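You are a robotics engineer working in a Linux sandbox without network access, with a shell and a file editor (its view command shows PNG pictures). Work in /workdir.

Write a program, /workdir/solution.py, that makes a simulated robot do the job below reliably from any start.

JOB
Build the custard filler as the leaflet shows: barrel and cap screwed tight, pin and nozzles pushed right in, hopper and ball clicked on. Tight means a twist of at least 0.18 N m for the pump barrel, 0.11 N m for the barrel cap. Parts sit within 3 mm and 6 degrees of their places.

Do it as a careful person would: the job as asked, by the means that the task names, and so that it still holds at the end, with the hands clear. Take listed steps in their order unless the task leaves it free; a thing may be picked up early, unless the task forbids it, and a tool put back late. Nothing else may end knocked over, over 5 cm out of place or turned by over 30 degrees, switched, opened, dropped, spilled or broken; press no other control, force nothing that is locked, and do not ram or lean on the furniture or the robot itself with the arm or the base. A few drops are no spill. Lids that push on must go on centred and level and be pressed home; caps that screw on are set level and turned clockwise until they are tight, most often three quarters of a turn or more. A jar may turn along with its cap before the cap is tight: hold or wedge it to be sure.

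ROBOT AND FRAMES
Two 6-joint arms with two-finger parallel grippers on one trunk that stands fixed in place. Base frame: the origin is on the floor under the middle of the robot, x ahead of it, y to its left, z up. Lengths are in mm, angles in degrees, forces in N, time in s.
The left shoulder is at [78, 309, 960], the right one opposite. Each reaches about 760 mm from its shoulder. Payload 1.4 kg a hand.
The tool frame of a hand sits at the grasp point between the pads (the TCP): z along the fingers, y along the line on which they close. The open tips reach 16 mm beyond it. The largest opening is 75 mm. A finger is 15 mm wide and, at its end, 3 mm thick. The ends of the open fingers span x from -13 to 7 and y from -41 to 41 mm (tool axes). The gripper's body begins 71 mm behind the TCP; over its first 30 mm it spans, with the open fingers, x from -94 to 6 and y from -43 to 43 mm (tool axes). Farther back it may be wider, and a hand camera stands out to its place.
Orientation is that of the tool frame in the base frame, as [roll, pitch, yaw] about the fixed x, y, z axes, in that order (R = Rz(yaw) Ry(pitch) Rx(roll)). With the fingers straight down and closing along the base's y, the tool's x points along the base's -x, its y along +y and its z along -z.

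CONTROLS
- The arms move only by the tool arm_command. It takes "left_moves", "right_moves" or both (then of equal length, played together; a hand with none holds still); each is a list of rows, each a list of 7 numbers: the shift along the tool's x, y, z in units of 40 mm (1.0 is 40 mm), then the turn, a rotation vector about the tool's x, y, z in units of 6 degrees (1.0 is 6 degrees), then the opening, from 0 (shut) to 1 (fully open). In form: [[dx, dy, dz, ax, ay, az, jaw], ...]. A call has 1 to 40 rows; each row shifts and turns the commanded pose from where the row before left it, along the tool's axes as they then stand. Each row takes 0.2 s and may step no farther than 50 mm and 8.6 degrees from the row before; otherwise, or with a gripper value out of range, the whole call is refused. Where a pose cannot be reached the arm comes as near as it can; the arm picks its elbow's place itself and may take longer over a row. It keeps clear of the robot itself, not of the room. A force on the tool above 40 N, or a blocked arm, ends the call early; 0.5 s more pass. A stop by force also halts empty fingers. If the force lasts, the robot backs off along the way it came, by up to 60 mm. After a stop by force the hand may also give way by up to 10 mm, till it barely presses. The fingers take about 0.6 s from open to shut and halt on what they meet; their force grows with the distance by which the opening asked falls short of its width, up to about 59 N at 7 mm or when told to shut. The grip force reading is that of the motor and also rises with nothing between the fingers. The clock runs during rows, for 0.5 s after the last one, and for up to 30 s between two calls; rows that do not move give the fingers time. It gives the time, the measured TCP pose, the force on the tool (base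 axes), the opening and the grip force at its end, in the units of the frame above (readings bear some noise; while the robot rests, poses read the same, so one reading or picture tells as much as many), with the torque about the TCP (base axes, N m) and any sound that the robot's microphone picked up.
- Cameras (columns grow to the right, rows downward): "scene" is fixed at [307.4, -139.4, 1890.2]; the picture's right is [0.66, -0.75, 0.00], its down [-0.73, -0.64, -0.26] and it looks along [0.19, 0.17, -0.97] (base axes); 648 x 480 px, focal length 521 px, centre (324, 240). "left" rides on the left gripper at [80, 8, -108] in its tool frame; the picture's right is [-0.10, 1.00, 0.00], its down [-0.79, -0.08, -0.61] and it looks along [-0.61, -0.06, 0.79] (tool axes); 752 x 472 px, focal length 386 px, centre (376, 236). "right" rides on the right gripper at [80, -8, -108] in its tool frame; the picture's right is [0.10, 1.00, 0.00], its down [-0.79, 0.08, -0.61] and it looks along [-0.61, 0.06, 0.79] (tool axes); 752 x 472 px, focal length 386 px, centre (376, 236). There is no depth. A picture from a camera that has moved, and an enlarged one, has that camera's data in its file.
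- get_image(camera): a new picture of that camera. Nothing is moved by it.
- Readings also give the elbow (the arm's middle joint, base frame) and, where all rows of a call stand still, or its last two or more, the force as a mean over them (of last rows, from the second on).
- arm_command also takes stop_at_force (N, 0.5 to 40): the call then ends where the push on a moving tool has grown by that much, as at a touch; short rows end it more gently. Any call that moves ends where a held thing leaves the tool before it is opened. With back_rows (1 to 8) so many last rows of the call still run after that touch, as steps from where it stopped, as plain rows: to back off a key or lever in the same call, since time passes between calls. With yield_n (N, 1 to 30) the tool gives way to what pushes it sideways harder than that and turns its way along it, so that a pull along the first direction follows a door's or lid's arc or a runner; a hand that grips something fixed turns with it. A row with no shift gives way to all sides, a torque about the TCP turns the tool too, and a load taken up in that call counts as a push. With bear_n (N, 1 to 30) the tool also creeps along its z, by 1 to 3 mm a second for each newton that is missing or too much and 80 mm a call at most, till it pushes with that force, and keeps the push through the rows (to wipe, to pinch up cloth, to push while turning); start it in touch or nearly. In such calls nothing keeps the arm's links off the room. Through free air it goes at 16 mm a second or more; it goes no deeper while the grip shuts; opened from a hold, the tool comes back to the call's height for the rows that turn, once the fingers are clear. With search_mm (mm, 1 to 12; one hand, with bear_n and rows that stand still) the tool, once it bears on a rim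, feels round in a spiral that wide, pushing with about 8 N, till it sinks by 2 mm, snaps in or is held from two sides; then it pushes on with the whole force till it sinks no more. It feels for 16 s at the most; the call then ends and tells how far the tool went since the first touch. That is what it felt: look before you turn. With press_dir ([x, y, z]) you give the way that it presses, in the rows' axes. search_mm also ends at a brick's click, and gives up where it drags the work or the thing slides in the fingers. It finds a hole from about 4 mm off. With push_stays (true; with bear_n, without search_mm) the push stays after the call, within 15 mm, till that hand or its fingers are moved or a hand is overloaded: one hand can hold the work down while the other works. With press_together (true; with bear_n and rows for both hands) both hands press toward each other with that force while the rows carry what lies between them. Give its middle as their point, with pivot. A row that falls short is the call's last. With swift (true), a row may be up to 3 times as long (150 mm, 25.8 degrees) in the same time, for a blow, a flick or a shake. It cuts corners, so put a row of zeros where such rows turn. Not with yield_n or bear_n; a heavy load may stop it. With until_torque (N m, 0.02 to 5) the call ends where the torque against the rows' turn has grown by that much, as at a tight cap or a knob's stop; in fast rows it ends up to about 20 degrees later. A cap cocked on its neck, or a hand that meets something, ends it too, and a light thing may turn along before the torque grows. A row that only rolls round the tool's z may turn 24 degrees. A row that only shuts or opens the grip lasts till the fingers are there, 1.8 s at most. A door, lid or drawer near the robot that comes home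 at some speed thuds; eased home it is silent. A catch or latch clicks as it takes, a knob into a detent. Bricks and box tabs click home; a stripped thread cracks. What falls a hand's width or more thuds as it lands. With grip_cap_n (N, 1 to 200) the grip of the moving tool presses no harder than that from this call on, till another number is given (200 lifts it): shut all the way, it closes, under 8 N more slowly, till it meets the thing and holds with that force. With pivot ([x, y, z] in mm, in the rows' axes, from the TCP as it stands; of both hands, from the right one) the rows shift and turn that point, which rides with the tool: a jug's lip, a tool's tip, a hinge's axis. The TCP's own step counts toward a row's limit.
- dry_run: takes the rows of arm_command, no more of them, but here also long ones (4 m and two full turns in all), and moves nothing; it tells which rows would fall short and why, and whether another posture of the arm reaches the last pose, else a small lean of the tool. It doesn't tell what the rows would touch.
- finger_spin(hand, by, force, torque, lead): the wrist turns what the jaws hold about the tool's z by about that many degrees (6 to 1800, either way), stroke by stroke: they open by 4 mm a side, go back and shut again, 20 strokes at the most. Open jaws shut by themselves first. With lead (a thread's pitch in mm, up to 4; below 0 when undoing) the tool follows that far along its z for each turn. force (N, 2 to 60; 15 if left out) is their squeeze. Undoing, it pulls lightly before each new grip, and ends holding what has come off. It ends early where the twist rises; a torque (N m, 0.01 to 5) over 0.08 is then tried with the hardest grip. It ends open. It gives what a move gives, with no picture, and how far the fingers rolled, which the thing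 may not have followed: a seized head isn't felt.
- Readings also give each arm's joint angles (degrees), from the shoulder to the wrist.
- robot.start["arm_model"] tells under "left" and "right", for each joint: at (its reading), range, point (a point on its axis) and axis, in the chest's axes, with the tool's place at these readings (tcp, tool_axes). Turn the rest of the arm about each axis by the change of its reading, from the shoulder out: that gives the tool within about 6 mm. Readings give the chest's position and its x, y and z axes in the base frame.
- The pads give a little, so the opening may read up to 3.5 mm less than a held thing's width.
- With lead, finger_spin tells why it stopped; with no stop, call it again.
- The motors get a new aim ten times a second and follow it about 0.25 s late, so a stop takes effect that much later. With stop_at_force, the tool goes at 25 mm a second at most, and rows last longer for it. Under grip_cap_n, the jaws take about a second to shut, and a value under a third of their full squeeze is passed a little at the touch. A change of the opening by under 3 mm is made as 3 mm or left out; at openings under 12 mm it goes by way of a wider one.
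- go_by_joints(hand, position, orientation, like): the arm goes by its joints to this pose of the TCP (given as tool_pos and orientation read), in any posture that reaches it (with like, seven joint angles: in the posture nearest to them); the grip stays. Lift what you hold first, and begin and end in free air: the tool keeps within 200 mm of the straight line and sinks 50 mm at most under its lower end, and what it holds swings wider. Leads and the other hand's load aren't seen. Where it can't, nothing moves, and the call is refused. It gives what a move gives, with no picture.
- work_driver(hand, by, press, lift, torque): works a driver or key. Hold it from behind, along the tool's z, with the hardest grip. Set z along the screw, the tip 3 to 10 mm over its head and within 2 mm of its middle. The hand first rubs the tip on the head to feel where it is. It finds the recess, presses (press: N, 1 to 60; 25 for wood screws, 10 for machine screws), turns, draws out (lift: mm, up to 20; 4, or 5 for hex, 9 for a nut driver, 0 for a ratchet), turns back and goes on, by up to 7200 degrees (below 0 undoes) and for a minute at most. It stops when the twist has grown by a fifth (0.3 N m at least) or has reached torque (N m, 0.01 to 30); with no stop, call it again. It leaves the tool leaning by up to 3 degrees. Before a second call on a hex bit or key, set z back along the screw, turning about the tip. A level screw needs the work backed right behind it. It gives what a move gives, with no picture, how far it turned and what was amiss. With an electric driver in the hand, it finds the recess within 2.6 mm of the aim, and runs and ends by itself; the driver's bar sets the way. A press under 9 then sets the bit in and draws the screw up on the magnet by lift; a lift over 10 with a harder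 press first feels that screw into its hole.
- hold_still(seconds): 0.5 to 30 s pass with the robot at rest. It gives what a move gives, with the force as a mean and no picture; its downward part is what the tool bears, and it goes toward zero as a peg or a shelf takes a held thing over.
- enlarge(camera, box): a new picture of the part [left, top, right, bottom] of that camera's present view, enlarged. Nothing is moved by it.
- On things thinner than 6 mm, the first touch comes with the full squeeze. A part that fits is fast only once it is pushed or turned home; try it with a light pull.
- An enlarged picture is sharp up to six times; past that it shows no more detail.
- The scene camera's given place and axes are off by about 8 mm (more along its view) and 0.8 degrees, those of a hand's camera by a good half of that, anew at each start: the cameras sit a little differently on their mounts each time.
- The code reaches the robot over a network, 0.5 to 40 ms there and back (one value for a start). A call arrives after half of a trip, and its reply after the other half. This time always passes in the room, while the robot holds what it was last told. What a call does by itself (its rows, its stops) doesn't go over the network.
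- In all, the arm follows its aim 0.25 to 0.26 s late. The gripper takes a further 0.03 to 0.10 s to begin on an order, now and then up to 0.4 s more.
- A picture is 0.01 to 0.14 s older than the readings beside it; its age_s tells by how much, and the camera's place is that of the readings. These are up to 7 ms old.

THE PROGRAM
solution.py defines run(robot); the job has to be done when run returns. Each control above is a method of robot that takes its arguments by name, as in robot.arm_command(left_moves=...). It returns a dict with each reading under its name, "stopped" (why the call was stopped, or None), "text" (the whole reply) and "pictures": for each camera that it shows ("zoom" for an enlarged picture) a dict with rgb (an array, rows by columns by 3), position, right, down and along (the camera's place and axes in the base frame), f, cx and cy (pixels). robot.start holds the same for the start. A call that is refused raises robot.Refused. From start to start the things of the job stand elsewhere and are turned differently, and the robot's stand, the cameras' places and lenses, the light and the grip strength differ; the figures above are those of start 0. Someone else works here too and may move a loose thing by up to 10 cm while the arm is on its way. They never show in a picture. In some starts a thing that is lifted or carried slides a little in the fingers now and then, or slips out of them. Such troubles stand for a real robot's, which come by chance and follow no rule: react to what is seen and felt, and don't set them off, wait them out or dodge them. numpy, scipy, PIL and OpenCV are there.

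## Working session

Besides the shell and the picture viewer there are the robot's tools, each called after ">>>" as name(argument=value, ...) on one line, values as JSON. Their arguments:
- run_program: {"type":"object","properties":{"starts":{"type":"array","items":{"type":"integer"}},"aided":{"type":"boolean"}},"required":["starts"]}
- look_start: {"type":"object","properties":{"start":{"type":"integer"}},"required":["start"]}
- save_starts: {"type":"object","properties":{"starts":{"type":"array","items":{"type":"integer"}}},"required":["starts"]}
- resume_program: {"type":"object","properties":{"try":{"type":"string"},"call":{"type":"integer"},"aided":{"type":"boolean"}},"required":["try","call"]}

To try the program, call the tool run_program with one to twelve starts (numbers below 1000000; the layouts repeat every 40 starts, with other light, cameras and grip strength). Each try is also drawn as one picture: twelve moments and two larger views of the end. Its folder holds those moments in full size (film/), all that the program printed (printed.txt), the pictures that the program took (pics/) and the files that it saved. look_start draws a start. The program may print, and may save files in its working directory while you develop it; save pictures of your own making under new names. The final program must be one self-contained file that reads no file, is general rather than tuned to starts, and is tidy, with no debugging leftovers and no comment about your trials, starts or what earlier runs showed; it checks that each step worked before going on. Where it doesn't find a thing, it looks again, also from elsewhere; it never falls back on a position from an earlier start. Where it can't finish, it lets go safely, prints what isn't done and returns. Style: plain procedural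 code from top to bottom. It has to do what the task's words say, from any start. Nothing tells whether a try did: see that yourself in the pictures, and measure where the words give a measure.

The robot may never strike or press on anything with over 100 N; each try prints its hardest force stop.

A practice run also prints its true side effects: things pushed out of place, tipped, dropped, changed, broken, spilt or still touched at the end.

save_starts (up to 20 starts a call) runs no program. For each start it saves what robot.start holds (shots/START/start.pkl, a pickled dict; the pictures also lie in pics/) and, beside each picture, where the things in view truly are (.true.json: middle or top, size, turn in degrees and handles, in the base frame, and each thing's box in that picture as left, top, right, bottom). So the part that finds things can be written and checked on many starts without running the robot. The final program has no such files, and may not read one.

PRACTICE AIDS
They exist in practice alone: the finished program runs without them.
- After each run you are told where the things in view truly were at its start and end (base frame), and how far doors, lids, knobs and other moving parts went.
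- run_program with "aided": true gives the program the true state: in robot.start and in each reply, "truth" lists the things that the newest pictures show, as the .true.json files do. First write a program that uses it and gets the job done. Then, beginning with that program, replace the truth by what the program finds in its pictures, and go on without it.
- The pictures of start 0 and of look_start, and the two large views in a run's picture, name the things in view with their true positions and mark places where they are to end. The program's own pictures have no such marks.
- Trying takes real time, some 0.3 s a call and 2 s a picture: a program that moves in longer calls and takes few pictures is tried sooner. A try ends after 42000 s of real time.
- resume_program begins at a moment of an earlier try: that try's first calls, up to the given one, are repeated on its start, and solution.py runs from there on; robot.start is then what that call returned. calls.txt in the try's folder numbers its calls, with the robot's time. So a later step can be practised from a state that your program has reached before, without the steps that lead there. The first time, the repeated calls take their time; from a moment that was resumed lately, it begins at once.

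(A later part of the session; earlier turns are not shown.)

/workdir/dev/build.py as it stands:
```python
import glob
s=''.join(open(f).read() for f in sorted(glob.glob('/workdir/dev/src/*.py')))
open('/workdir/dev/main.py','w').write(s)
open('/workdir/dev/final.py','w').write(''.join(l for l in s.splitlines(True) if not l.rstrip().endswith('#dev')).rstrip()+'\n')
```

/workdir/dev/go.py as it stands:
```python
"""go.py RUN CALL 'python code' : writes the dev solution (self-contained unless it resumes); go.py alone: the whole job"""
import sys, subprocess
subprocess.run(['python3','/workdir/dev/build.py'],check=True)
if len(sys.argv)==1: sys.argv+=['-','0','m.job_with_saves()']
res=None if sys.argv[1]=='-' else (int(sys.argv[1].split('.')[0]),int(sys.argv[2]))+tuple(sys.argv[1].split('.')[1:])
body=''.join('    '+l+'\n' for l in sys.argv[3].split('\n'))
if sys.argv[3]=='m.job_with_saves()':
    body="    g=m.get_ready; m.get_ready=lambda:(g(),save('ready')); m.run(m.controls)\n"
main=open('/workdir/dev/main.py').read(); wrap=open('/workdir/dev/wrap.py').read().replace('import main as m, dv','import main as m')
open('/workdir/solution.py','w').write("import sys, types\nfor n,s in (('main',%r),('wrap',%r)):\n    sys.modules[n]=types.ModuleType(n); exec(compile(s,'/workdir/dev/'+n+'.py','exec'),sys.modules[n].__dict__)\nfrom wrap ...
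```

```bash
cd /workdir/dev; cat src/g_handling.py
```

```text
# ---------------------------------------------------------------- taking parts up

def locate(name, pictures, lenience):
    """Measures a loose part in close pictures. Tells whether it still stands about where it was thought to."""
    part, others, guess, best = kind(name), things([name]) + STAND, world['loose'][name], (None, 0)
    for wide, slope in ((5, 2 if part['axis'] is Y else 0.4), (8, 7)):
        spread = [wide, wide, wide * len(pictures) / 2, slope, slope, wide / 2 * (part['axis'] is not Z or guess[2, 2] < 0.9)]
        result = fit(pictures, part['shape'], guess, shift(carried(guess, part['middle'])), spread, others)
        best = result if result[1] > best[1] + 0.03 else best
        if best[1] > 0.45:
            break
    if best[1] < (0.45 if part['opaque'] else 0.37) - lenience:
        find_again(name, carried(guess, part['middle']))
        return False
    at, best = best[0], (best[0], 0)
    for roll in (0, 180, 90, 270) if name == 'handle' else ():
        for end in (at @ turn(X, roll), at @ turn(X, roll) @ shift([117.3, 0, 0]) @ turn(Z, 180)):
            best = max(best, (end, peg_shows(pictures, end)), key=lambda result: result[1])
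        if best[1] > 0.4:
            break
    world['loose'][name] = best[0]
    change = untwist(inverse(guess) @ best[0])
    return length(change[:3]) < 15 and length(change[3:]) < 20


def grasp(hand, name, at, tool, squeeze):
    """Shuts the fingers on a part, which should be at a pose for which the tool was to be at another."""
    arm, part = arms[hand], kind(name)
    log('pick miss', untwist(inverse(tool) @ tool_of(hand)).round(1))  #dev
    shut_jaw(hand, squeeze)
    log('gap', arm['gap'], 'for', part['width'], untwist(inverse(tool) @ tool_of(hand)).round(1))  #dev
    arm.update(held=name, grip=inverse(tool_of(hand)) @ at, pinched=carried(inverse(tool_of(hand)) @ tool, FINGERTIP),
               lean=np.eye(4))
    move_in_grip(hand, shift(-arm['pinched'][1] * Y))
    return holding(hand)


def move_in_grip(hand, motion):
    """Takes note of a motion of the held part, given in the tool's frame."""
    arms[hand].update(grip=motion @ arms[hand]['grip'], pinched=carried(motion, arms[hand]['pinched']))


def holding(hand):
    """Whether the fingers stand as far apart as the part in them is wide."""
    width = kind(arms[hand]['held'])['width']
    return max(width - 4.5, 0.25 * width) < arms[hand]['gap'] < width + 3


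def pick(name):
    """Takes a part up. Gives the hand, and a free place where it is to be set down or None if it can go to its seat."""
    part = kind(name)
    if name not in world['loose']:
        raise Trouble('the %s is not to be found' % name)
    for tries in range(7):
        choice = plan(name, world['body'] @ shift(SEATS[name]))
        if choice is None:  # it may have been seen wrongly
            find_again(name, carried(world['loose'][name], part['middle']))
            choice = plan(name, world['body'] @ shift(SEATS[name]))
        if choice is None:
            raise Trouble('the %s is out of reach' % name)
        hand, hold, world['loose'][name], change, place = choice
        open_jaw(hand, part['width'] + 18)
        travel(hand, shift(52 * Z) @ world['loose'][name] @ hold)
        pictures = [snap(hand)]
        if not locate(name, pictures, 0.015 * tries):
            continue
        settle(hand, shift(22 * Z) @ world['loose'][name] @ hold)
        # It takes both pictures to tell how far off a see-through part is.
        if not locate(name, [snap(hand)] + ([] if part['opaque'] else pictures), 0.015 * tries):
            continue
        descend(hand, world['loose'][name] @ hold)
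        if grasp(hand, name, world['loose'][name], world['loose'][name] @ hold, part['squeeze']):
            low = tool_of(hand)
            glide(hand, shift(25 * Z) @ low)
            if see_held(hand, [snap(hand, held_points(hand))], things([name])):
                miss = carried(inverse(arms[hand]['grip']), FINGERTIP) - carried(hold, FINGERTIP)
                log('pinch', name, miss.round(1))  #dev
                if tries > 1 or place is not None or length(miss) < 6 and (miss[2] > -1.8 or not name.startswith('ring')):
                    arms[hand]['grip'] = arms[hand]['grip'] @ change
                    del world['loose'][name]
                    return hand, place
            if holding(hand):
                descend(hand, low)
        open_jaw(hand, part['width'] + 18)
        glide(hand, shift(35 * Z) @ tool_of(hand))
    raise Trouble('the %s cannot be taken up' % name)


def held_pose(hand):
    return tool_of(hand) @ arms[hand]['grip']


def held_points(hand):
    skin = carried(tool_of(hand), load_of(hand))
    return np.vstack([skin + 12, skin - 12])


def see_held(hand, pictures, blockers):
    """Measures how the part sits in the fingers. Tells whether it is there."""
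    arm, shape = arms[hand], kind(arms[hand]['held'])['shape']
    pinch = tool_of(hand) @ shift([-2, 0, 10])
    move_in_grip(hand, shift(-arm['pinched'][1] * Y))  # what is pinched stays midway between the fingers
    best = fit(pictures, shape, held_pose(hand), pinch, [0] * 6, blockers)
    for margin, spread in ((0.015, [1, 0.5, 1, 0.7, 2, 0.7]), (0.04, [4, 0.6, 4, 2, 7, 2]), (0.06, [7, 1, 7, 4, 16, 4])):
        result = fit(pictures, shape, held_pose(hand), pinch, spread, blockers)
        best = result if result[1] > best[1] + margin else best
        if best[1] > 0.52:
            break
    if best[1] > 0.38:
        move_in_grip(hand, inverse(tool_of(hand)) @ best[0] @ inverse(arm['grip']))
    return best[1] > (0.38 if kind(arm['held'])['opaque'] else 0.3) and holding(hand)


def let_go(hand, way=-Z):
    """Opens the fingers and draws them back against a direction."""
    open_jaw(hand, max(kind(arms[hand]['held'])['width'] + 10, 30 * arms[hand]['held'].startswith('ring')))
    glide(hand, shift(-30 * way) @ tool_of(hand), 50)


def set_down(hand, place):
    """Sets the held part down on the board."""
    arm, tool = arms[hand], place @ inverse(arms[hand]['grip'])
    travel(hand, shift(30 * Z) @ tool)
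    glide(hand, shift(-4 * Z) @ tool, 35)
    world['loose'][arm['held']] = held_pose(hand)
    let_go(hand)


def put_aside(hand):
    """Sets the held part down on a free place that the hand reaches well, as upright as the grip allows."""
    arm, part = arms[hand], kind(arms[hand]['held'])
    places = (free_places(arm['held'], yaws=(0,))[:, None] @ turn(Z, np.arange(0, 360, 20))).reshape(-1, 4, 4)
    for lean in turn(arm['grip'][1, :3], np.array([0, 15, -15, 30, -30, 60, -60, 90, -90])):
        grip = arm['grip'] @ inverse(grounded(part, lean)) @ part['foot']
        eases = ease(hand, shift(np.outer([0, 30], Z)) @ (places @ inverse(grip))[:, None], part['width'] + 10, things())
        if eases.max(initial=0) > 0:
            worths = np.where(eases > 0, eases - length(places[:, :3, 3] - held_pose(hand)[:3, 3]) / 600, -9)
            arm['grip'] = grip
            return set_down(hand, places[worths.argmax()])
    raise Trouble('there is no room to set the %s down' % arm['held'])


# ---------------------------------------------------------------- putting parts in

def assembly(without=None):
    """The shape of the parts that are fitted."""
    return [solid for name, seat in world['fitted'].items() if name != without
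            for solid in placed(kind(name)['shape'], world['body'] @ seat)]


def seat_of(name):
    """A part's seat in the body's frame, shifted with the part that it goes into or onto."""
    part, mouth = kind(name), SEATS[name] - kind(name)['entry'] * kind(name)['way']
    moved = world['fitted'][part['mate']] @ inverse(shift(SEATS[part['mate']])) if part['mate'] else np.eye(4)
    return moved @ shift(SEATS[name]) if name == 'ball' else shift(SEATS[name] + carried(moved, mouth) - mouth)


def way_of(name):
    return (world['body'] @ seat_of(name))[:3, :3] @ kind(name)['way']


def look(hand, name, wide=1.5):
    """Measures the body, the mate and the held part from close by a part's seat. Gives an enlarged picture."""
    part, arm = kind(name), arms[hand]
    mouth = world['body'] @ shift(SEATS[name] - part['entry'] * part['way'])
    held = placed(part['shape'], held_pose(hand)) if arm['held'] else []
    points = corners(mouth[:3, 3], 35)
    pictures = [snap(hand), snap(hand, np.vstack([points, held_points(hand)]) if held else points)]
    best = None, 0
    for spread in (wide, 6, 12):
        at, _ = fit(pictures[:1], BODY, world['body'], mouth, [spread] * 3 + [spread / 6] * 3, held + assembly())
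        result = fit(pictures, BODY, at, mouth, [1, 1, 1, 0.25, 0.25, 0.25], held + assembly())
        best = result if result[1] > best[1] + 0.03 else best
        if best[1] > 0.48:
            break
    if best[1] < 0.4:
        world['body_lost'] = True
        raise Trouble('the body is not to be seen from the seat of the %s' % name)
    world['body'] = best[0]
    body, mate = placed(BODY, world['body']), part['mate']
    if mate and held:
        at = world['body'] @ world['fitted'][mate]
        slack = (at, [0.7, 0.7, 0.7, 1, 5, 0.5]) if mate == 'handle' else (mouth, [1.2, 1.2, 0.5, 0.8, 0.8, 0.4])
        at, quality = fit(pictures, kind(mate)['shape'], at, *slack, held + body + assembly(mate))
        if quality > 0.4:
            world['fitted'][mate] = inverse(world['body']) @ at
    if held and not see_held(hand, pictures[1:], body + assembly(name)):
        raise Trouble('the %s has left the fingers' % name)
    log('look', name, misfit(hand, name).round(1) if held else '', (seat_of(name)[:3, 3] - SEATS[name]).round(1) if mate else '', verr(name, inverse(world['body']) @ held_pose(hand)) if held else '')  #dev
    return pictures[1]


def come_near(hand, name, tool):
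    """Goes to a pose near a part's seat, given in the body's frame, after a look from farther off."""
    for back in (45, 20, 0):
        off = shift(back * (backward(world['body'] @ tool) + 0.5 * Z)) @ world['body'] @ tool
        joints = joints_for(hand, off)
        if min(room_in_joints(joints) - 3, joints[2] - 36, clearance(hand, [joints], arms[hand]['gap'], things(), load_of(hand))[0] - 8) > 0:
            break
    travel(hand, off)
    look(hand, name, 5)
    travel(hand, world['body'] @ tool)


def misfit(hand, name):
    """The shift and turn of the held part from its seat."""
    return untwist(inverse(world['body'] @ seat_of(name)) @ held_pose(hand))


def short_of(hand, name):
    """How far the held part, or the corner that it leads with, still has to go along its way."""
    return (arms[hand]['lean'][:3, 3] - misfit(hand, name)[:3]) @ kind(name)['way']


def inside(name, at, lead=0):
    """Whether a part at a pose is past the mouth of its seat. A corner that it leads with may be farther in."""
    part, error = kind(name), untwist(inverse(world['body'] @ seat_of(name)) @ at)[:3]
    return (lead - error @ part['way'] < max(part['entry'] - part['bite'], part['drop'] + 1.5)
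            and length(np.cross(error, part['way'])) < part['play'])


def entered(hand, name):
    return inside(name, held_pose(hand), arms[hand]['lean'][:3, 3] @ kind(name)['way'])


def tool_before(hand, name, back, aside=0):
    """The tool's pose when the held part is that far from its seat. Once well in, it heads for the plain seat."""
    arm, part = arms[hand], kind(name)
    seat = seat_of(name) if back > max(part['entry'] - 20, 4) else shift(SEATS[name])
    return world['body'] @ seat @ shift(aside - back * part['way']) @ arm['lean'] @ inverse(arm['grip'])


def sideways(hand, name):
    """The direction across a part's way in which the camera judges distances worst, and the one square to it."""
    across = np.cross(held_pose(hand)[:3, 3] - eye_of(hand)[:3, 3], way_of(name))
    return np.cross(way_of(name), across) / length(across), across / length(across)


def rock(hand, name, force):
    """Pushes the held part lightly along its way and moves it round, so that it slips in."""
    angles, sizes = np.arange(20) * np.pi / 3, np.r_[np.linspace(0.7, 1.7, 15), 1.3, 0.9, 0.5, 0, 0]
    round_and_round = np.c_[np.sin(angles), 0.7 * np.sin(angles - np.minimum(angles, np.pi / 2))] * sizes[:, None]
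    push(hand, tool_before(hand, name, short_of(hand, name)), held_pose(hand)[:3, 3],
         force * way_of(name) + round_and_round @ sideways(hand, name))
    log('rock', misfit(hand, name).round(1))  #dev


def leaning(hand, name):
    """How the held part leans at the mouth of its seat, the way that it is then drawn, and where it is set straight.

    A ring leads with the side away from the fingers, and ends with the inner finger on top of the boss. The tray leads
    with a corner by the fingers. A nozzle leans about its tip. The handle keeps off the stop behind its fork.
    """
    arm, part = arms[hand], kind(name)
    pinch = carried(inverse(arm['grip']), arm['pinched']) * [1, 1, 0]
    if name.startswith('ring'):
        draw = pinch / length(pinch)
        return shift(-1.5 * draw) @ turn(np.cross(draw, Z), part['lean']), draw, (part['entry'] - 8.5, -3 * draw)
    if name == 'tray':
        draw = np.sqrt(0.5) * np.array([np.sign(pinch[0]), -1, 0])
        return shift(6.7 * Z - 3.5 * draw) @ turn(np.cross(Z, draw), part['lean']), 1.2 * draw, (-2, 5.5 * draw)
    if name.startswith('nozzle'):
        return shift(3 * Z) @ turn(X, -part['lean']), 0.6 * Z, (part['entry'] - 10, 2.5 * Z)
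    off = 3 * X * (name == 'handle')
    return shift(off) @ turn(X, part['lean']), -Y, (part['entry'] - 10, off - 4 * Y)


def enter(hand, name):
    """Steers the held part by sight into the mouth of its seat. Where it sticks, it tries again a little aside.

    A part with little play leans, so that one edge dips in first, and is drawn against that side of the mouth.
    """
    arm, part, upright = arms[hand], kind(name), kind(name)['way'][2] != 0
    for aside in part['step'] * np.array([0, 0, 1, -1, 0, 2, -2, 0]):
        joints = joints_for(hand, tool_before(hand, name, part['entry']))
        if min(room_in_joints(joints), clearance(hand, [joints], arm['gap'], things(), touch=True)[0] + 4) < 0:
            break
        arm['lean'], draw, straight = leaning(hand, name)
        offset = shift(aside * sideways(hand, name)[0])
        for _ in range(4):
            settle(hand, offset @ tool_before(hand, name, part['entry'] + 10), way_of(name))
            look(hand, name)
            error = untwist(inverse(offset @ tool_before(hand, name, short_of(hand, name)) @ arm['grip']) @ held_pose(hand))
            if length(error[:3]) < (3 if upright else 2) and length(error[3:]) < 2 and short_of(hand, name) > part['entry'] + 6:
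                break
        if upright:
            trim(hand, arm['grip'][:3, 3], (offset @ tool_before(hand, name, part['entry']) @ arm['grip'])[:3, 3])
            depth = part['entry'] - max(7, part['bite'] + 3)
            lower = (depth - short_of(hand, name)) / levers(hand, held_pose(hand)[:3, 3])[0][1, 2]
            lead = (arm['lag'][0] + arm['lag'][1]) / 2 + lower * np.array([[0.3], [0.6], [0.8], [1], [1]])
< truncated lines 291-332 >
...POTS[:4] + [(60, -115, 12)] if name == 'pin' else PLATE_SPOTS + [(0, 0, 206)])
    if eases.max() <= 0:
        raise Trouble('there is no room for the %s hand on the body' % hand)
    tool = world['body'] @ tools[np.argmax(eases - np.abs(tools[:, 0, 3] - SEATS[name][0]) / 400 - length(tools[:, :2, 2]) / 5)]
    open_jaw(hand, 0)
    travel(hand, shift(30 * Z) @ tool)
    glide(hand, shift(-6 * Z) @ tool, 35)
    moves = levers(hand, tool[:3, 3])[0]
    give = length(np.degrees(moves[:, 2]) / 1000 / STIFFNESS @ moves)  # mm for each newton
    push(hand, tool_of(hand), carried(tool_of(hand), FINGER_CORNER), np.outer(np.linspace(2, min(30, STRAIN / give), 10), -Z))
    log('holding', give, untwist(inverse(tool) @ tool_of(hand)).round(1), arms[hand]['force'])  #dev


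def release_body(hand):
    relax(hand)
    glide(hand, shift(30 * Z) @ tool_of(hand))
    travel(hand, HOME)
    arms[OTHER[hand]]['stays'] = []


def lead_of(hand):
    """How far the fingertips are ahead of the shoulder of the pin or nozzle that they hold."""
    return carried(inverse(arms[hand]['grip']), FINGERTIP)[1]


def press(hand, name):
    """Pushes the held part on until it snaps in, stops at its seat, or is held too far ahead to go farther.

    The force only rises while the part hardly moves. Gives how far from its seat the part was last seen.
    """
    arm, part, snaps, seat = arms[hand], kind(name), world['snaps'], carried(world['body'], SEATS[name])
    force, left, harder, plain = 12 if name == 'ball' else 4, short_of(hand, name), False, part['fit'] == 'push'
    for _ in range(16):
        if plain:
            rock(hand, name, force)
        else:
            push(hand, tool_before(hand, name, short_of(hand, name)), held_pose(hand)[:3, 3],
                 np.outer(force - np.array([3, 2, 1, 0, 0, 0]), way_of(name)))
        if world['snaps'] > snaps:
            world['clicked'].add(name)
            break
        look(hand, name)
        left, last = short_of(hand, name), left
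        log('PUSH', round(force), misfit(hand, name).round(1), arms[hand]['force'], round(raised(hand, force, 99))); truth(name)  #dev
        if left < -8 or length(carried(world['body'], SEATS[name]) - seat) > 20 or not arm['aim_known']:
            raise Trouble('the body gives way as the %s is pushed' % name)
        stopped = last - left < 1 and (left < 1 or left < 5.5 and harder and force > 15)
        if plain and (stopped or left < 0.45 * part['entry'] and lead_of(hand) > -6.5):
            break
        harder = not plain or last - left < 4 and left > 1
        force = raised(hand, force, 4 * harder)
    else:
        raise Trouble('the %s does not go home' % name)
    relax(hand)
    return left


def centre(hand, name, tolerance):
    """Moves the held part by sight until it is within a tolerance, along each of the body's axes, of its seat."""
    lead = np.zeros(3)
    for _ in range(6):
        look(hand, name)
        error = SEATS[name] - carried(inverse(world['body']), held_pose(hand)[:3, 3])
        log('centre', error.round(1))  #dev
        if np.all(np.abs(error) < tolerance):
            return
        lead = 0.7 * lead + error * (np.abs(error) > tolerance) * 0.8
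        glide(hand, shift(world['body'][:3, :3] @ (error + lead)) @ tool_of(hand), 25)


def see_seated(hand, name):
    """Measures where a part that has been let go sits: at its seat, on the way in or cocked. Gives that pose in the
    body's frame, or None."""
    part, close, best = kind(name), look(hand, name, 2), (None, 0)
    blockers, along = placed(BODY, world['body']) + assembly(name), np.abs(part['way'])
    guesses = [(part['drop'] * bool(part['tight']) / 2, np.eye(4), [*(1.5 + 1.5 * along), 2, 2, 1])]
    for axis in (0 * X, X, -X, Y, -Y):
        guesses.append((part['entry'] / 2, turn(axis, 17), [*(3 + part['entry'] / 3 * along), 7, 7, 3]))
    for k, (back, cocked, spread) in enumerate(guesses):
        guess = world['body'] @ seat_of(name) @ shift(-back * part['way']) @ cocked
        result = fit([close], part['shape'], guess, guess @ shift(part['middle']), spread, blockers)
        best = result if result[1] > best[1] + 0.06 else best
        if best[1] > (0.6 if k > 1 else 0.5):
            break
    log('SEATED', name, round(best[1], 2), best[1] and untwist(inverse(world['body'] @ shift(SEATS[name])) @ best[0]).round(1), best[1] and verr(name, inverse(world['body']) @ best[0]))  #dev
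    return inverse(world['body']) @ best[0] if best[1] > 0.38 else None


def reach_down(hand, name, tools, merits, gap):
    """Comes down with open fingers to the best of some poses at a part's seat. Gives that pose."""
    eases = ease(hand, shift(np.outer([0, 40], Z)) @ world['body'] @ tools[:, None], gap, things([name]))
    if eases.max() <= 0:
        raise Trouble('there is no room for the hand at the %s' % name)
    tool = tools[np.argmax(np.where(eases > 0, eases + 5 * eases.clip(0, 0.4) + merits, -99))]
    open_jaw(hand, gap)
    come_near(hand, name, shift(42 * Z) @ tool)
    settle(hand, world['body'] @ shift(30 * Z) @ tool)
    look(hand, name)
    descend(hand, world['body'] @ tool)
    return world['body'] @ tool


def push_ring(hand, name, high):
    """Pushes a ring that hangs cocked on its boss down, with a finger on each side and both toward its high side."""
    ways = np.array([pointing(heading, tilt) for heading in range(0, 360, 10) for tilt in (6, 18, 30, 42)])
    across = np.cross(ways[:, :3, 1], Z)
    spots = SEATS[name] + Z + 7 * np.clip(2 * across @ high, -1, 1)[:, None] * across
    tool = reach_down(hand, name, shift(spots) @ ways @ shift(-FINGER_CORNER), 2 * np.abs(ways[:, :3, 1] @ high) - ways[:, 2, 2], 39)
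    glide(hand, shift(14 * world['body'][:3, :3] @ high - 8 * Z) @ tool_of(hand), 25)
    log('ring push', high.round(1), pretty(inverse(world['body']) @ tool_of(hand)), carried(inverse(world['body'] @ shift(SEATS[name])) @ tool_of(hand), FINGER_CORNER).round(1))  #dev
    glide(hand, shift(35 * Z) @ tool)


def retake_ring(hand, name, high):
    """Takes a ring that is hooked on the top of its boss up again, by its high side."""
    part = kind(name)
    level = shift(SEATS[name] + (part['drop'] + 1) * Z - 2 * high)
    tools = (level @ part['turns'][:, None] @ part['grasps']).reshape(-1, 4, 4)
    tool = reach_down(hand, name, tools, ((tools @ [*FINGERTIP, 1])[:, :3] - level[:3, 3]) @ high / 4 - tools[:, 2, 2], 24)
    if grasp(hand, name, world['body'] @ level, tool, part['squeeze']):
        del world['fitted'][name]
    else:
        open_jaw(hand, 24)
    glide(hand, shift(20 * Z) @ tool)


def take_in_hole(hand, name):
    """Takes a pin or nozzle that sticks in its hole far back, so that the fingers will not meet the body."""
    part = kind(name)
    at = shift(SEATS[name] + (carried(inverse(world['body']), world['loose'][name][:3, 3]) - SEATS[name]) * Y)
    holds = np.array([grasp_at((0, -10.5, -9), 90, tilt, False) for tilt in range(10, part['steepest'] + 1, 4)])
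    tools = (at @ part['turns'][:, None] @ holds).reshape(-1, 4, 4)
    roomy = ease(hand, world['body'] @ tools[:, None], part['width'], helper_aside()[0]) > 0
    tool = reach_down(hand, name, tools, 2 * roomy + tools[:, 1, 2] - np.abs(tools[:, 2, 1]), part['width'] + 18)
    del world['loose'][name]
    if not grasp(hand, name, world['body'] @ at, tool, part['squeeze']):
        open_jaw(hand, part['width'] + 18)
        glide(hand, shift(30 * Z) @ tool)
        world['fitted'][name] = at
        check_seat(hand, name)
        raise Trouble('the %s cannot be taken in its hole' % name)


def sits_well(name, at):
    """Whether a pose in the body's frame is as near to a part's seat as it need be for the work to go on."""
    part = kind(name)
    error = untwist(inverse(shift(SEATS[name])) @ at)
    lateral, back = length(np.cross(error[:3], part['way'])), -error[:3] @ part['way']
    slant = length(error[3:] if part['axis'] is None else np.cross(error[3:], part['axis']))
    most = {'handle': (3.3, 2.5, 4), 'tray': (4, 2.8, 2.2), 'spring': (7, 7, 12), 'piston': (5, 5, 9)}.get(name, (4, 3.6, 7) if part['fit'] == 'push' else (4, 3.5, 5))
    return np.all(np.array([lateral, abs(back) - 7 * bool(part['tight']), slant]) < most)


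def inspect(hand, name, here):
    """How a part that has been let go sits, seen from here or from elsewhere: its pose in the body's frame, or None."""
    seen, seat = None, carried(world['body'], SEATS[name] + kind(name)['middle'])
    for view in (None, (190, 30), (190, 20, 30), (190, 40, -30))[not here:]:
        tool = view and viewpoint(hand, seat, *view)
        if tool is not None:
            open_jaw(hand, 75)
            travel(hand, tool)
        elif view:
            continue
        at = see_seated(hand, name)
        if at is not None and (sits_well(name, at) or seen is not None and length(at[:3, 3] - seen[:3, 3]) < 2):
            return at
        seen = seen if at is None else at
    return seen


def check_seat(hand, name, here=True):
    """Makes sure that a part that has been let go sits in its seat. One that does not is counted as loose again."""
    at = inspect(hand, name, here)
    for pushes in range(8 * name.startswith('ring')):
        if at is None or sits_well(name, at) or length(at[:2, 3] - SEATS[name][:2]) > 10:
            break
        high = -at[:3, 2] * [1, 1, 0] / (length(at[:2, 2]) + 1e-6)
        if pushes >= 3 and at[2, 3] + 18 * length(at[:2, 2]) > SEATS[name][2] + 17.5:
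            retake_ring(hand, name, high)
        else:
            push_ring(hand, name, high)
        if arms[hand]['held'] or pushes == 7:
            raise Trouble('the %s hangs on its boss' % name)
        at = inspect(hand, name, True)
    if at is not None and sits_well(name, at):
        world['fitted'][name] = at
        return
    del world['fitted'][name]
    if at is None:
        find_again(name, carried(world['body'], SEATS[name]))
    else:
        world['loose'][name] = world['body'] @ at
    raise Trouble('the %s does not sit right' % name)


def bring(name):
    """Takes a part up, unless a hand has it already, and steers it into the mouth of its seat. Gives that hand."""
    hand = next((hand for hand in SIDE if arms[hand]['held'] == name), None)
    if hand is None and kind(name)['fit'] == 'push' and name in world['loose'] and inside(name, world['loose'][name]):
        hand = pushing_hand()
        take_in_hole(hand, name)
    while hand is None:
        hand, place = pick(name)
        if place is not None:
            hand = set_down(hand, place)
    if not entered(hand, name):
        come_near(hand, name, inverse(world['body']) @ tool_before(hand, name, kind(name)['entry'] + 20))
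        enter(hand, name)
    save('entered ' + name)  #dev
    return hand


def push_home(hand, name):
    """Pushes the held pin or nozzle right in, while the other hand holds the body.

    Fingers that may have met the body before that take it anew, farther back.
    """
    for tries in range(3):
        if tries:
            world['loose'][name] = held_pose(hand)
            let_go(hand, way_of(name))
            take_in_hole(hand, name)
        left = short_of(hand, name)
        if left > 0.45 * kind(name)['entry'] or lead_of(hand) < -6.5:
            hold_body(OTHER[hand], name)
            left = press(hand, name)
            release_body(OTHER[hand])
            if left < 1.2 or lead_of(hand) < -10:
                return


def put_in(name):
    """Puts a part into its seat and lets go of it."""
    hand, part = bring(name), kind(name)
    if part['fit'] == 'push':
        push_home(hand, name)
    else:
        feed(hand, name)
    if part['fit'] == 'loose' and short_of(hand, name) > part['drop'] + 6:
        raise Trouble('the %s sticks on its way in' % name)
    if part['fit'] == 'snap' and name not in world['clicked']:
        press(hand, name)
    world['fitted'][name] = shift(SEATS[name])
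    if name in TOLERANCES:
        centre(hand, name, TOLERANCES[name])
    let_go(hand, way_of(name))
    if name != 'ball':
        check_seat(hand, name)


# ---------------------------------------------------------------- screwing

def stroke(hand, name, holds, squeeze, readings):
    """Grips a fitted part at the first hold, turns it through the others and lets go. Gives the highest twist read."""
    arm, torque = arms[hand], 0
    at = world['body'] @ shift([*SEATS[name][:2], world['fitted'][name][2, 3]])
    glide(hand, at @ holds[0], 40)
    if not grasp(hand, name, at, at @ holds[0], squeeze):
        open_jaw(hand, kind(name)['width'] + 16)
        return 0
    for stretch in np.array_split(holds[1:], readings):
        reply = follow(hand, joints_for(hand, shift(-3 * Z) @ at @ stretch))
        torque = max(torque, arm['torque'][2] + np.cross(tool_of(hand)[:3, 3] - at[:3, 3], arm['force'])[2] / 1000)
        log('stroke', round(squeeze), len(holds), 'twist %.2f' % torque, arm['gap'], untwist(inverse(at @ stretch[-1]) @ tool_of(hand)).round(1), arm['force'], arm['torque'])  #dev
        if reply['stopped']:
            break
    open_jaw(hand, kind(name)['width'] + 16)
    set_aim(hand, resting(hand))  # the aim drifts in long turns
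    follow(hand, joints_for(hand, at @ holds[::-1]))
    return torque


def screw(name):
    """Turns a part down its thread in long strokes with a grip that slips at the end, then tight in short firm ones."""
    part, (hand, holds) = kind(name), plan_strokes(name)
    middle = holds[len(holds) // 2 - 2:][:5]
    open_jaw(hand, part['width'] + 16)
    come_near(hand, name, world['fitted'][name] @ shift(20 * Z) @ holds[len(holds) // 2])
    follow(hand, joints_for(hand, world['body'] @ world['fitted'][name] @ shift(5 * Z) @ holds[len(holds) // 2::-1]))
    turned, firm, torque, height, last, more = 0, 0, 0, part['drop'], np.inf, 0
    for _ in range(30):
        at = see_seated(hand, name)
        if at is not None:
            world['fitted'][name], height = at, at[2, 3] - SEATS[name][2]
        if firm >= 2:
            break
        stalled = height < 0.4 or height > last - 0.01 * len(holds)
        if torque > part['tight'] + 0.04 or stalled and (turned > 600 or height < 1.5):
            torque, last = stroke(hand, name, middle, 8 + 85 * part['tight'] + more, len(middle) - 1), np.inf
            firm = firm + 1 if torque > part['tight'] + 0.12 else 0
            more = min(more + 2.5 * (firm == 0 and torque > part['tight'] - 0.02), 40 * part['tight'])
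        else:
            torque, last = stroke(hand, name, holds, 75 * part['tight'], 1), height
            turned, firm = turned + 6 * (len(holds) - 1), 0
    glide(hand, shift(30 * Z) @ tool_of(hand))
    if firm < 2 or height > 2.5:
        if height > part['drop'] - 1:  # it has not caught its thread
            world['loose'][name] = world['body'] @ world['fitted'].pop(name)
        raise Trouble('the %s does not screw tight' % name)
```

```bash
cd /workdir/dev; cat wrap.py; python3 go.py 69.57 76 "make_room(); stand_back()"
```

```text
"""dev wrapper: logs calls, draws fits, saves state for resuming"""
import os, sys, pickle, time, traceback, glob, json
import numpy as np, cv2
import main as m, dv
class Rob:
    def __init__(s,robot,n=0): s.r=robot; s.start=robot.start; s.Refused=robot.Refused; s.n=n; s.t=robot.start.get('time',0); s.log=[]; s.truth=robot.start.get('truth')
    def __getattr__(s,name):
        def f(**k):
            r=getattr(s.r,name)(**k)
            if name!='dry_run': s.n+=1
            s.t=r.get('time',s.t)
            if r.get('truth'): s.truth=r['truth']
            if r.get('stopped'): log('STOPPED',r['stopped'])
            for l in r.get('text','').split('\n'):
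                if any(w in l for w in ('sound','hear','click','thud','crack','leant')): log('SOUND',l)
            for p in r.get('pictures',{}).values():
                p['n']=s.n
                if name in('get_image','enlarge'): os.makedirs('my',exist_ok=True); cv2.imwrite('my/%d.png'%s.n,p['rgb'][...,::-1],[cv2.IMWRITE_PNG_COMPRESSION,1])
            s.log.append((s.n,name,k,{a:b for a,b in r.items() if a!='pictures'}))
            return r
        return f
T0=time.time()
def log(*a):
    with open('dev.txt','a') as f: print('[%d %.0fs r%.0f]'%(m.controls.n,m.controls.t,time.time()-T0),*a,file=f)
def name_of(shape):
    return 'body' if shape is m.BODY else next((k for k,v in m.KIT.items() if v['shape'] is shape),'other')
def pretty(T): return m.untwist(T).round(1)
FITS=[]; quiet=[0]
def hook():
    fit=m.fit
    def fit2(pictures,shape,guess,frame,spread,blockers=()):
        at,q=fit(pictures,shape,guess,frame,spread,blockers)
        if not quiet[0]:
            log('  fit',name_of(shape),[p.get('n') for p in pictures],'q %.2f'%q,'d',m.untwist(m.inverse(frame)@at@m.inverse(guess)@frame).round(1))
            FITS.append(([{k:v for k,v in p.items() if k in('n','f','cx','cy','pose','hand')} for p in pictures],name_of(shape),shape,guess,frame,spread,blockers,at,q))
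        return at,q
    m.fit=fit2
    for fn in ('search','find_body'):
        def w(f,fn):
            def g(*a,**k):
                quiet[0]+=1
                try: r=f(*a,**k)
                finally: quiet[0]-=1
                log(' ',fn,a[1:2],'%.2f'%r[1],None if r[0] is None else pretty(m.inverse(m.world.get('board',np.eye(4)))@r[0]))
                if a and r[0] is not None and r[1]>0.5: FITS.append(([{k:v for k,v in p.items() if k in('n','f','cx','cy','pose','hand')} for p in a[0]],a[1],m.kind(a[1])['shape'],r[0],r[0],None,m.things([a[1]]),r[0],r[1]))
                return r
            return g
        setattr(m,fn,w(getattr(m,fn),fn))
    m.log=log; m.save=save; m.truth=truth; m.pretty=pretty
def save(tag):
    w={k:v for k,v in m.world.items() if k!='cameras'}; w['cameras']={c:{a:b for a,b in p.items() if a!='rgb'} for c,p in m.world['cameras'].items()}
    pickle.dump((w,m.arms),open('state_%d.pkl'%m.controls.n,'wb')); log('STATE',tag)
def truth(*names):
    t={}
    for x in m.controls.truth or []: t.setdefault(x['name'],[]).append(x)
    if 'filler body' not in t: return
    b=t['filler body'][0]; B=m.shift(b['centre'])@m.turn(m.Z,b['yaw'])@m.shift([-2.5,45,-103])
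    key={'tray':'drip','lid':'hopper top','ball':'ball'}
    names=[key.get(n.split()[0],n.split()[0]) for n in names]
    log('TRUTH body',b['centre'],b['yaw'],b['tilt'],[(x['name'],(m.carried(m.inverse(B),x['centre'])).round().astype(int).tolist(),round(x['yaw']-b['yaw']),x['tilt']) for n in t for x in t[n] if n!='filler body' and abs(m.carried(m.inverse(B),x['centre'])[0])<140 and (not names or any(w in n for w in names))])
def begin(robot,resume=None):
    m.controls=Rob(robot,resume[1] if resume else 0); hook()
    if resume:
        w,a=pickle.load(open(glob.glob('/workdir/runs/%03d_start%s/state_%d.pkl'%(resume[0],resume[2] if len(resume)>2 else '*',resume[1]))[0],'rb')); m.world.update(at_work=True,snaps=0,clicked=set(),cradles=[],body_lost=False,done=list(w['fitted']),body_in_scene=w['board']); m.world.update(w); m.arms.update(a); [(x.setdefault('stays',[]),x.setdefault('lean',np.eye(4))) for x in a.values()]; m.world['body']=m.twist(m.untwist(m.world['body']))
def end():
    pickle.dump(FITS,open('fits.pkl','wb')); pickle.dump(m.controls.log,open('log.pkl','wb'))
def guarded(f):
    try: f()
    except Exception: log(traceback.format_exc()); print(traceback.format_exc()[-200:])
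    finally: end()
NAMES={'ring':'seal ring','cone':'valve cone','barrel':'pump barrel','spring':'return spring','piston':'piston','cap':'barrel cap','collar':'dose collar','handle':'pump handle','pin':'pivot pin','ball':'ball grip','tray':'drip catcher','nozzle':'filling nozzle','hopper':'custard hopper','lid':'hopper top'}
def centre(name):
    p=m.outline(m.kind(name)['shape'],np.array([300.,200,100]),1)[0]; c=(p.min(0)+p.max(0))/2
    if name=='lid': c[2]=15
    return c
def verr_of(tr,name,at):
    """measured minus true centre, body frame; at is in the body frame"""
    b=[x for x in tr or [] if x['name']=='filler body']; c=[x for x in tr or [] if x['name']==NAMES[name.split()[0]]]
    if not b or not c: return ''
    B=m.shift(b[0]['centre'])@m.turn(m.Z,b[0]['yaw'])@m.shift([-2.5,45,-103])
    return min((m.carried(at,centre(name))-m.carried(m.inverse(B),x['centre']) for x in c),key=m.length).round(1)
def verr(name,at): return 'verr %s'%verr_of(m.controls.truth,name,at)
m.verr=verr
def compare(name,tag):
    at=m.inverse(m.world['body'])@m.world['loose'][name]; tr=m.controls.truth or []
    c=[x for x in tr if x['name']==NAMES[name.split()[0]]]; p=m.carried(m.world['loose'][name],centre(name))
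    c=min(c,key=lambda x:m.length(x['centre']-p),default=None); ax=m.world['loose'][name][:3,1 if m.kind(name)['axis'] is m.Y else 2]
    log('CMP',tag,name,'est',p.round(),'tilt',round(np.degrees(np.arccos(ax[2]))),'head',round(np.degrees(np.arctan2(ax[1],ax[0]))),'true',c and (c['centre'],c['tilt'],c['yaw']))
def drop_test(name,where,height,rescue=True):
    log('DROPTEST',name,where,height)
    try:
        hand,place=m.pick(name); arm=m.arms[hand]
        rng=np.random.default_rng(m.controls.n)
        spots=[m.carried(m.world['body'],[x,-80,0]) for x in (-60,-20,60,0)] if where=='plate' else sorted([p[:3,3] for p in m.free_places(name,yaws=(0,))],key=lambda p:m.length(p-m.held_pose(hand)[:3,3])+rng.random()*150)
        for s in spots:
            tool=m.shift(s+height*m.Z-m.held_pose(hand)[:3,3])@m.tool_of(hand); j=m.joints_for(hand,tool)
            if m.room_in_joints(j)>3 and m.clearance(hand,[j],arm['gap'],m.things(),m.load_of(hand))[0]>8: m.travel(hand,tool); break
        near=m.carried(m.held_pose(hand),m.kind(name)['middle']); log('drop at',near.round())
        m.let_go(hand); save('dropped '+name)
        m.find_again(name,near); compare(name,'found'); save('found '+name)
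        for k in range(4*rescue):
            hand,place=m.pick(name)
            if place is None: log('RESCUED',name,k); m.put_aside(hand); break
            m.set_down(hand,place); m.snap(hand); compare(name,'set')
    except Exception:
        log('FAILED',name,traceback.format_exc()[-300:]); save('failed')
        try:
            m.ease_off()
            for hand in m.SIDE:
                if m.arms[hand]['held']: m.let_go(hand)
        except Exception: log(traceback.format_exc()[-300:])
```

>>> resume_program(try="069_start57", call=76, aided=true)

```text
start 57: the program ran to its end; ended at 246 s after 118 calls; force stops 0; side effects: none; picture: runs/072_start57/film.png
truly, at the start (base frame, mm): filler body middle [376.0, -328.0, 855.0], turned -135.0 degrees; valve cone middle [490.0, -92.0, 764.0], turned -135.0 degrees; seal ring middle [603.0, 21.0, 763.0], turned -135.0 degrees; valve cone middle [448.0, -135.0, 764.0], turned -135.0 degrees; seal ring middle [543.0, -39.0, 763.0], turned -135.0 degrees; return spring middle [275.0, -499.0, 767.0], turned -135.0 degrees; piston middle [532.0, -177.0, 788.0], turned -135.0 degrees; dose collar middle [226.0, -549.0, 759.0], turned -135.0 degrees; pump handle middle [208.0, -687.0, 776.0], turned -135.0 degrees; pivot pin middle [97.0, -541.0, 772.0], turned -135.0 degrees; drip catcher middle [315.0, -581.0, 761.0], turned -135.0 degrees; filling nozzle middle [197.0, -436.0, 772.0], turned -135.0 degrees; filling nozzle middle [148.0, -486.0, 772.0], turned -135.0 degrees; hopper top middle [625.0, -240.0, 767.0], turned -135.0 degrees; pump barrel middle [659.0, -49.0, 789.0], turned -135.0 degrees; barrel cap middle [596.0, -113.0, 761.0], turned -135.0 degrees
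truly, at the end (base frame, mm): filler body middle [391.0, -315.0, 855.0], turned -140.0 degrees; valve cone middle [490.0, -92.0, 764.0], turned -135.0 degrees; seal ring middle [603.0, 22.0, 763.0], turned -135.0 degrees; valve cone middle [448.0, -134.0, 764.0], turned -135.0 degrees; seal ring middle [543.0, -38.0, 763.0], turned -135.0 degrees; piston middle [533.0, -176.0, 788.0], turned -135.0 degrees; pump handle middle [209.0, -687.0, 776.0], turned -135.0 degrees; pivot pin middle [98.0, -540.0, 772.0], turned -135.0 degrees; drip catcher middle [315.0, -580.0, 761.0], turned -135.0 degrees; filling nozzle middle [148.0, -485.0, 772.0], turned -135.0 degrees; hopper top middle [625.0, -240.0, 767.0], turned -135.0 degrees; pump barrel middle [660.0, -49.0, 789.0], turned -135.0 degrees; barrel cap middle [597.0, -113.0, 761.0], turned -135.0 degrees; ball grip middle [174.0, -601.0, 767.0], turned -135.0 degrees; custard hopper middle [731.0, -133.0, 806.0], turned -135.0 degrees; filler board middle [392.0, -346.0, 756.0], turned -135.0 degrees
    make_room(); stand_back()
    ~~~~~~~~~^^
  File "/workdir/dev/main.py", line 2048, in make_room
    raise Trouble('the body still stands too close')
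main.Trouble: the body still stands too close
```

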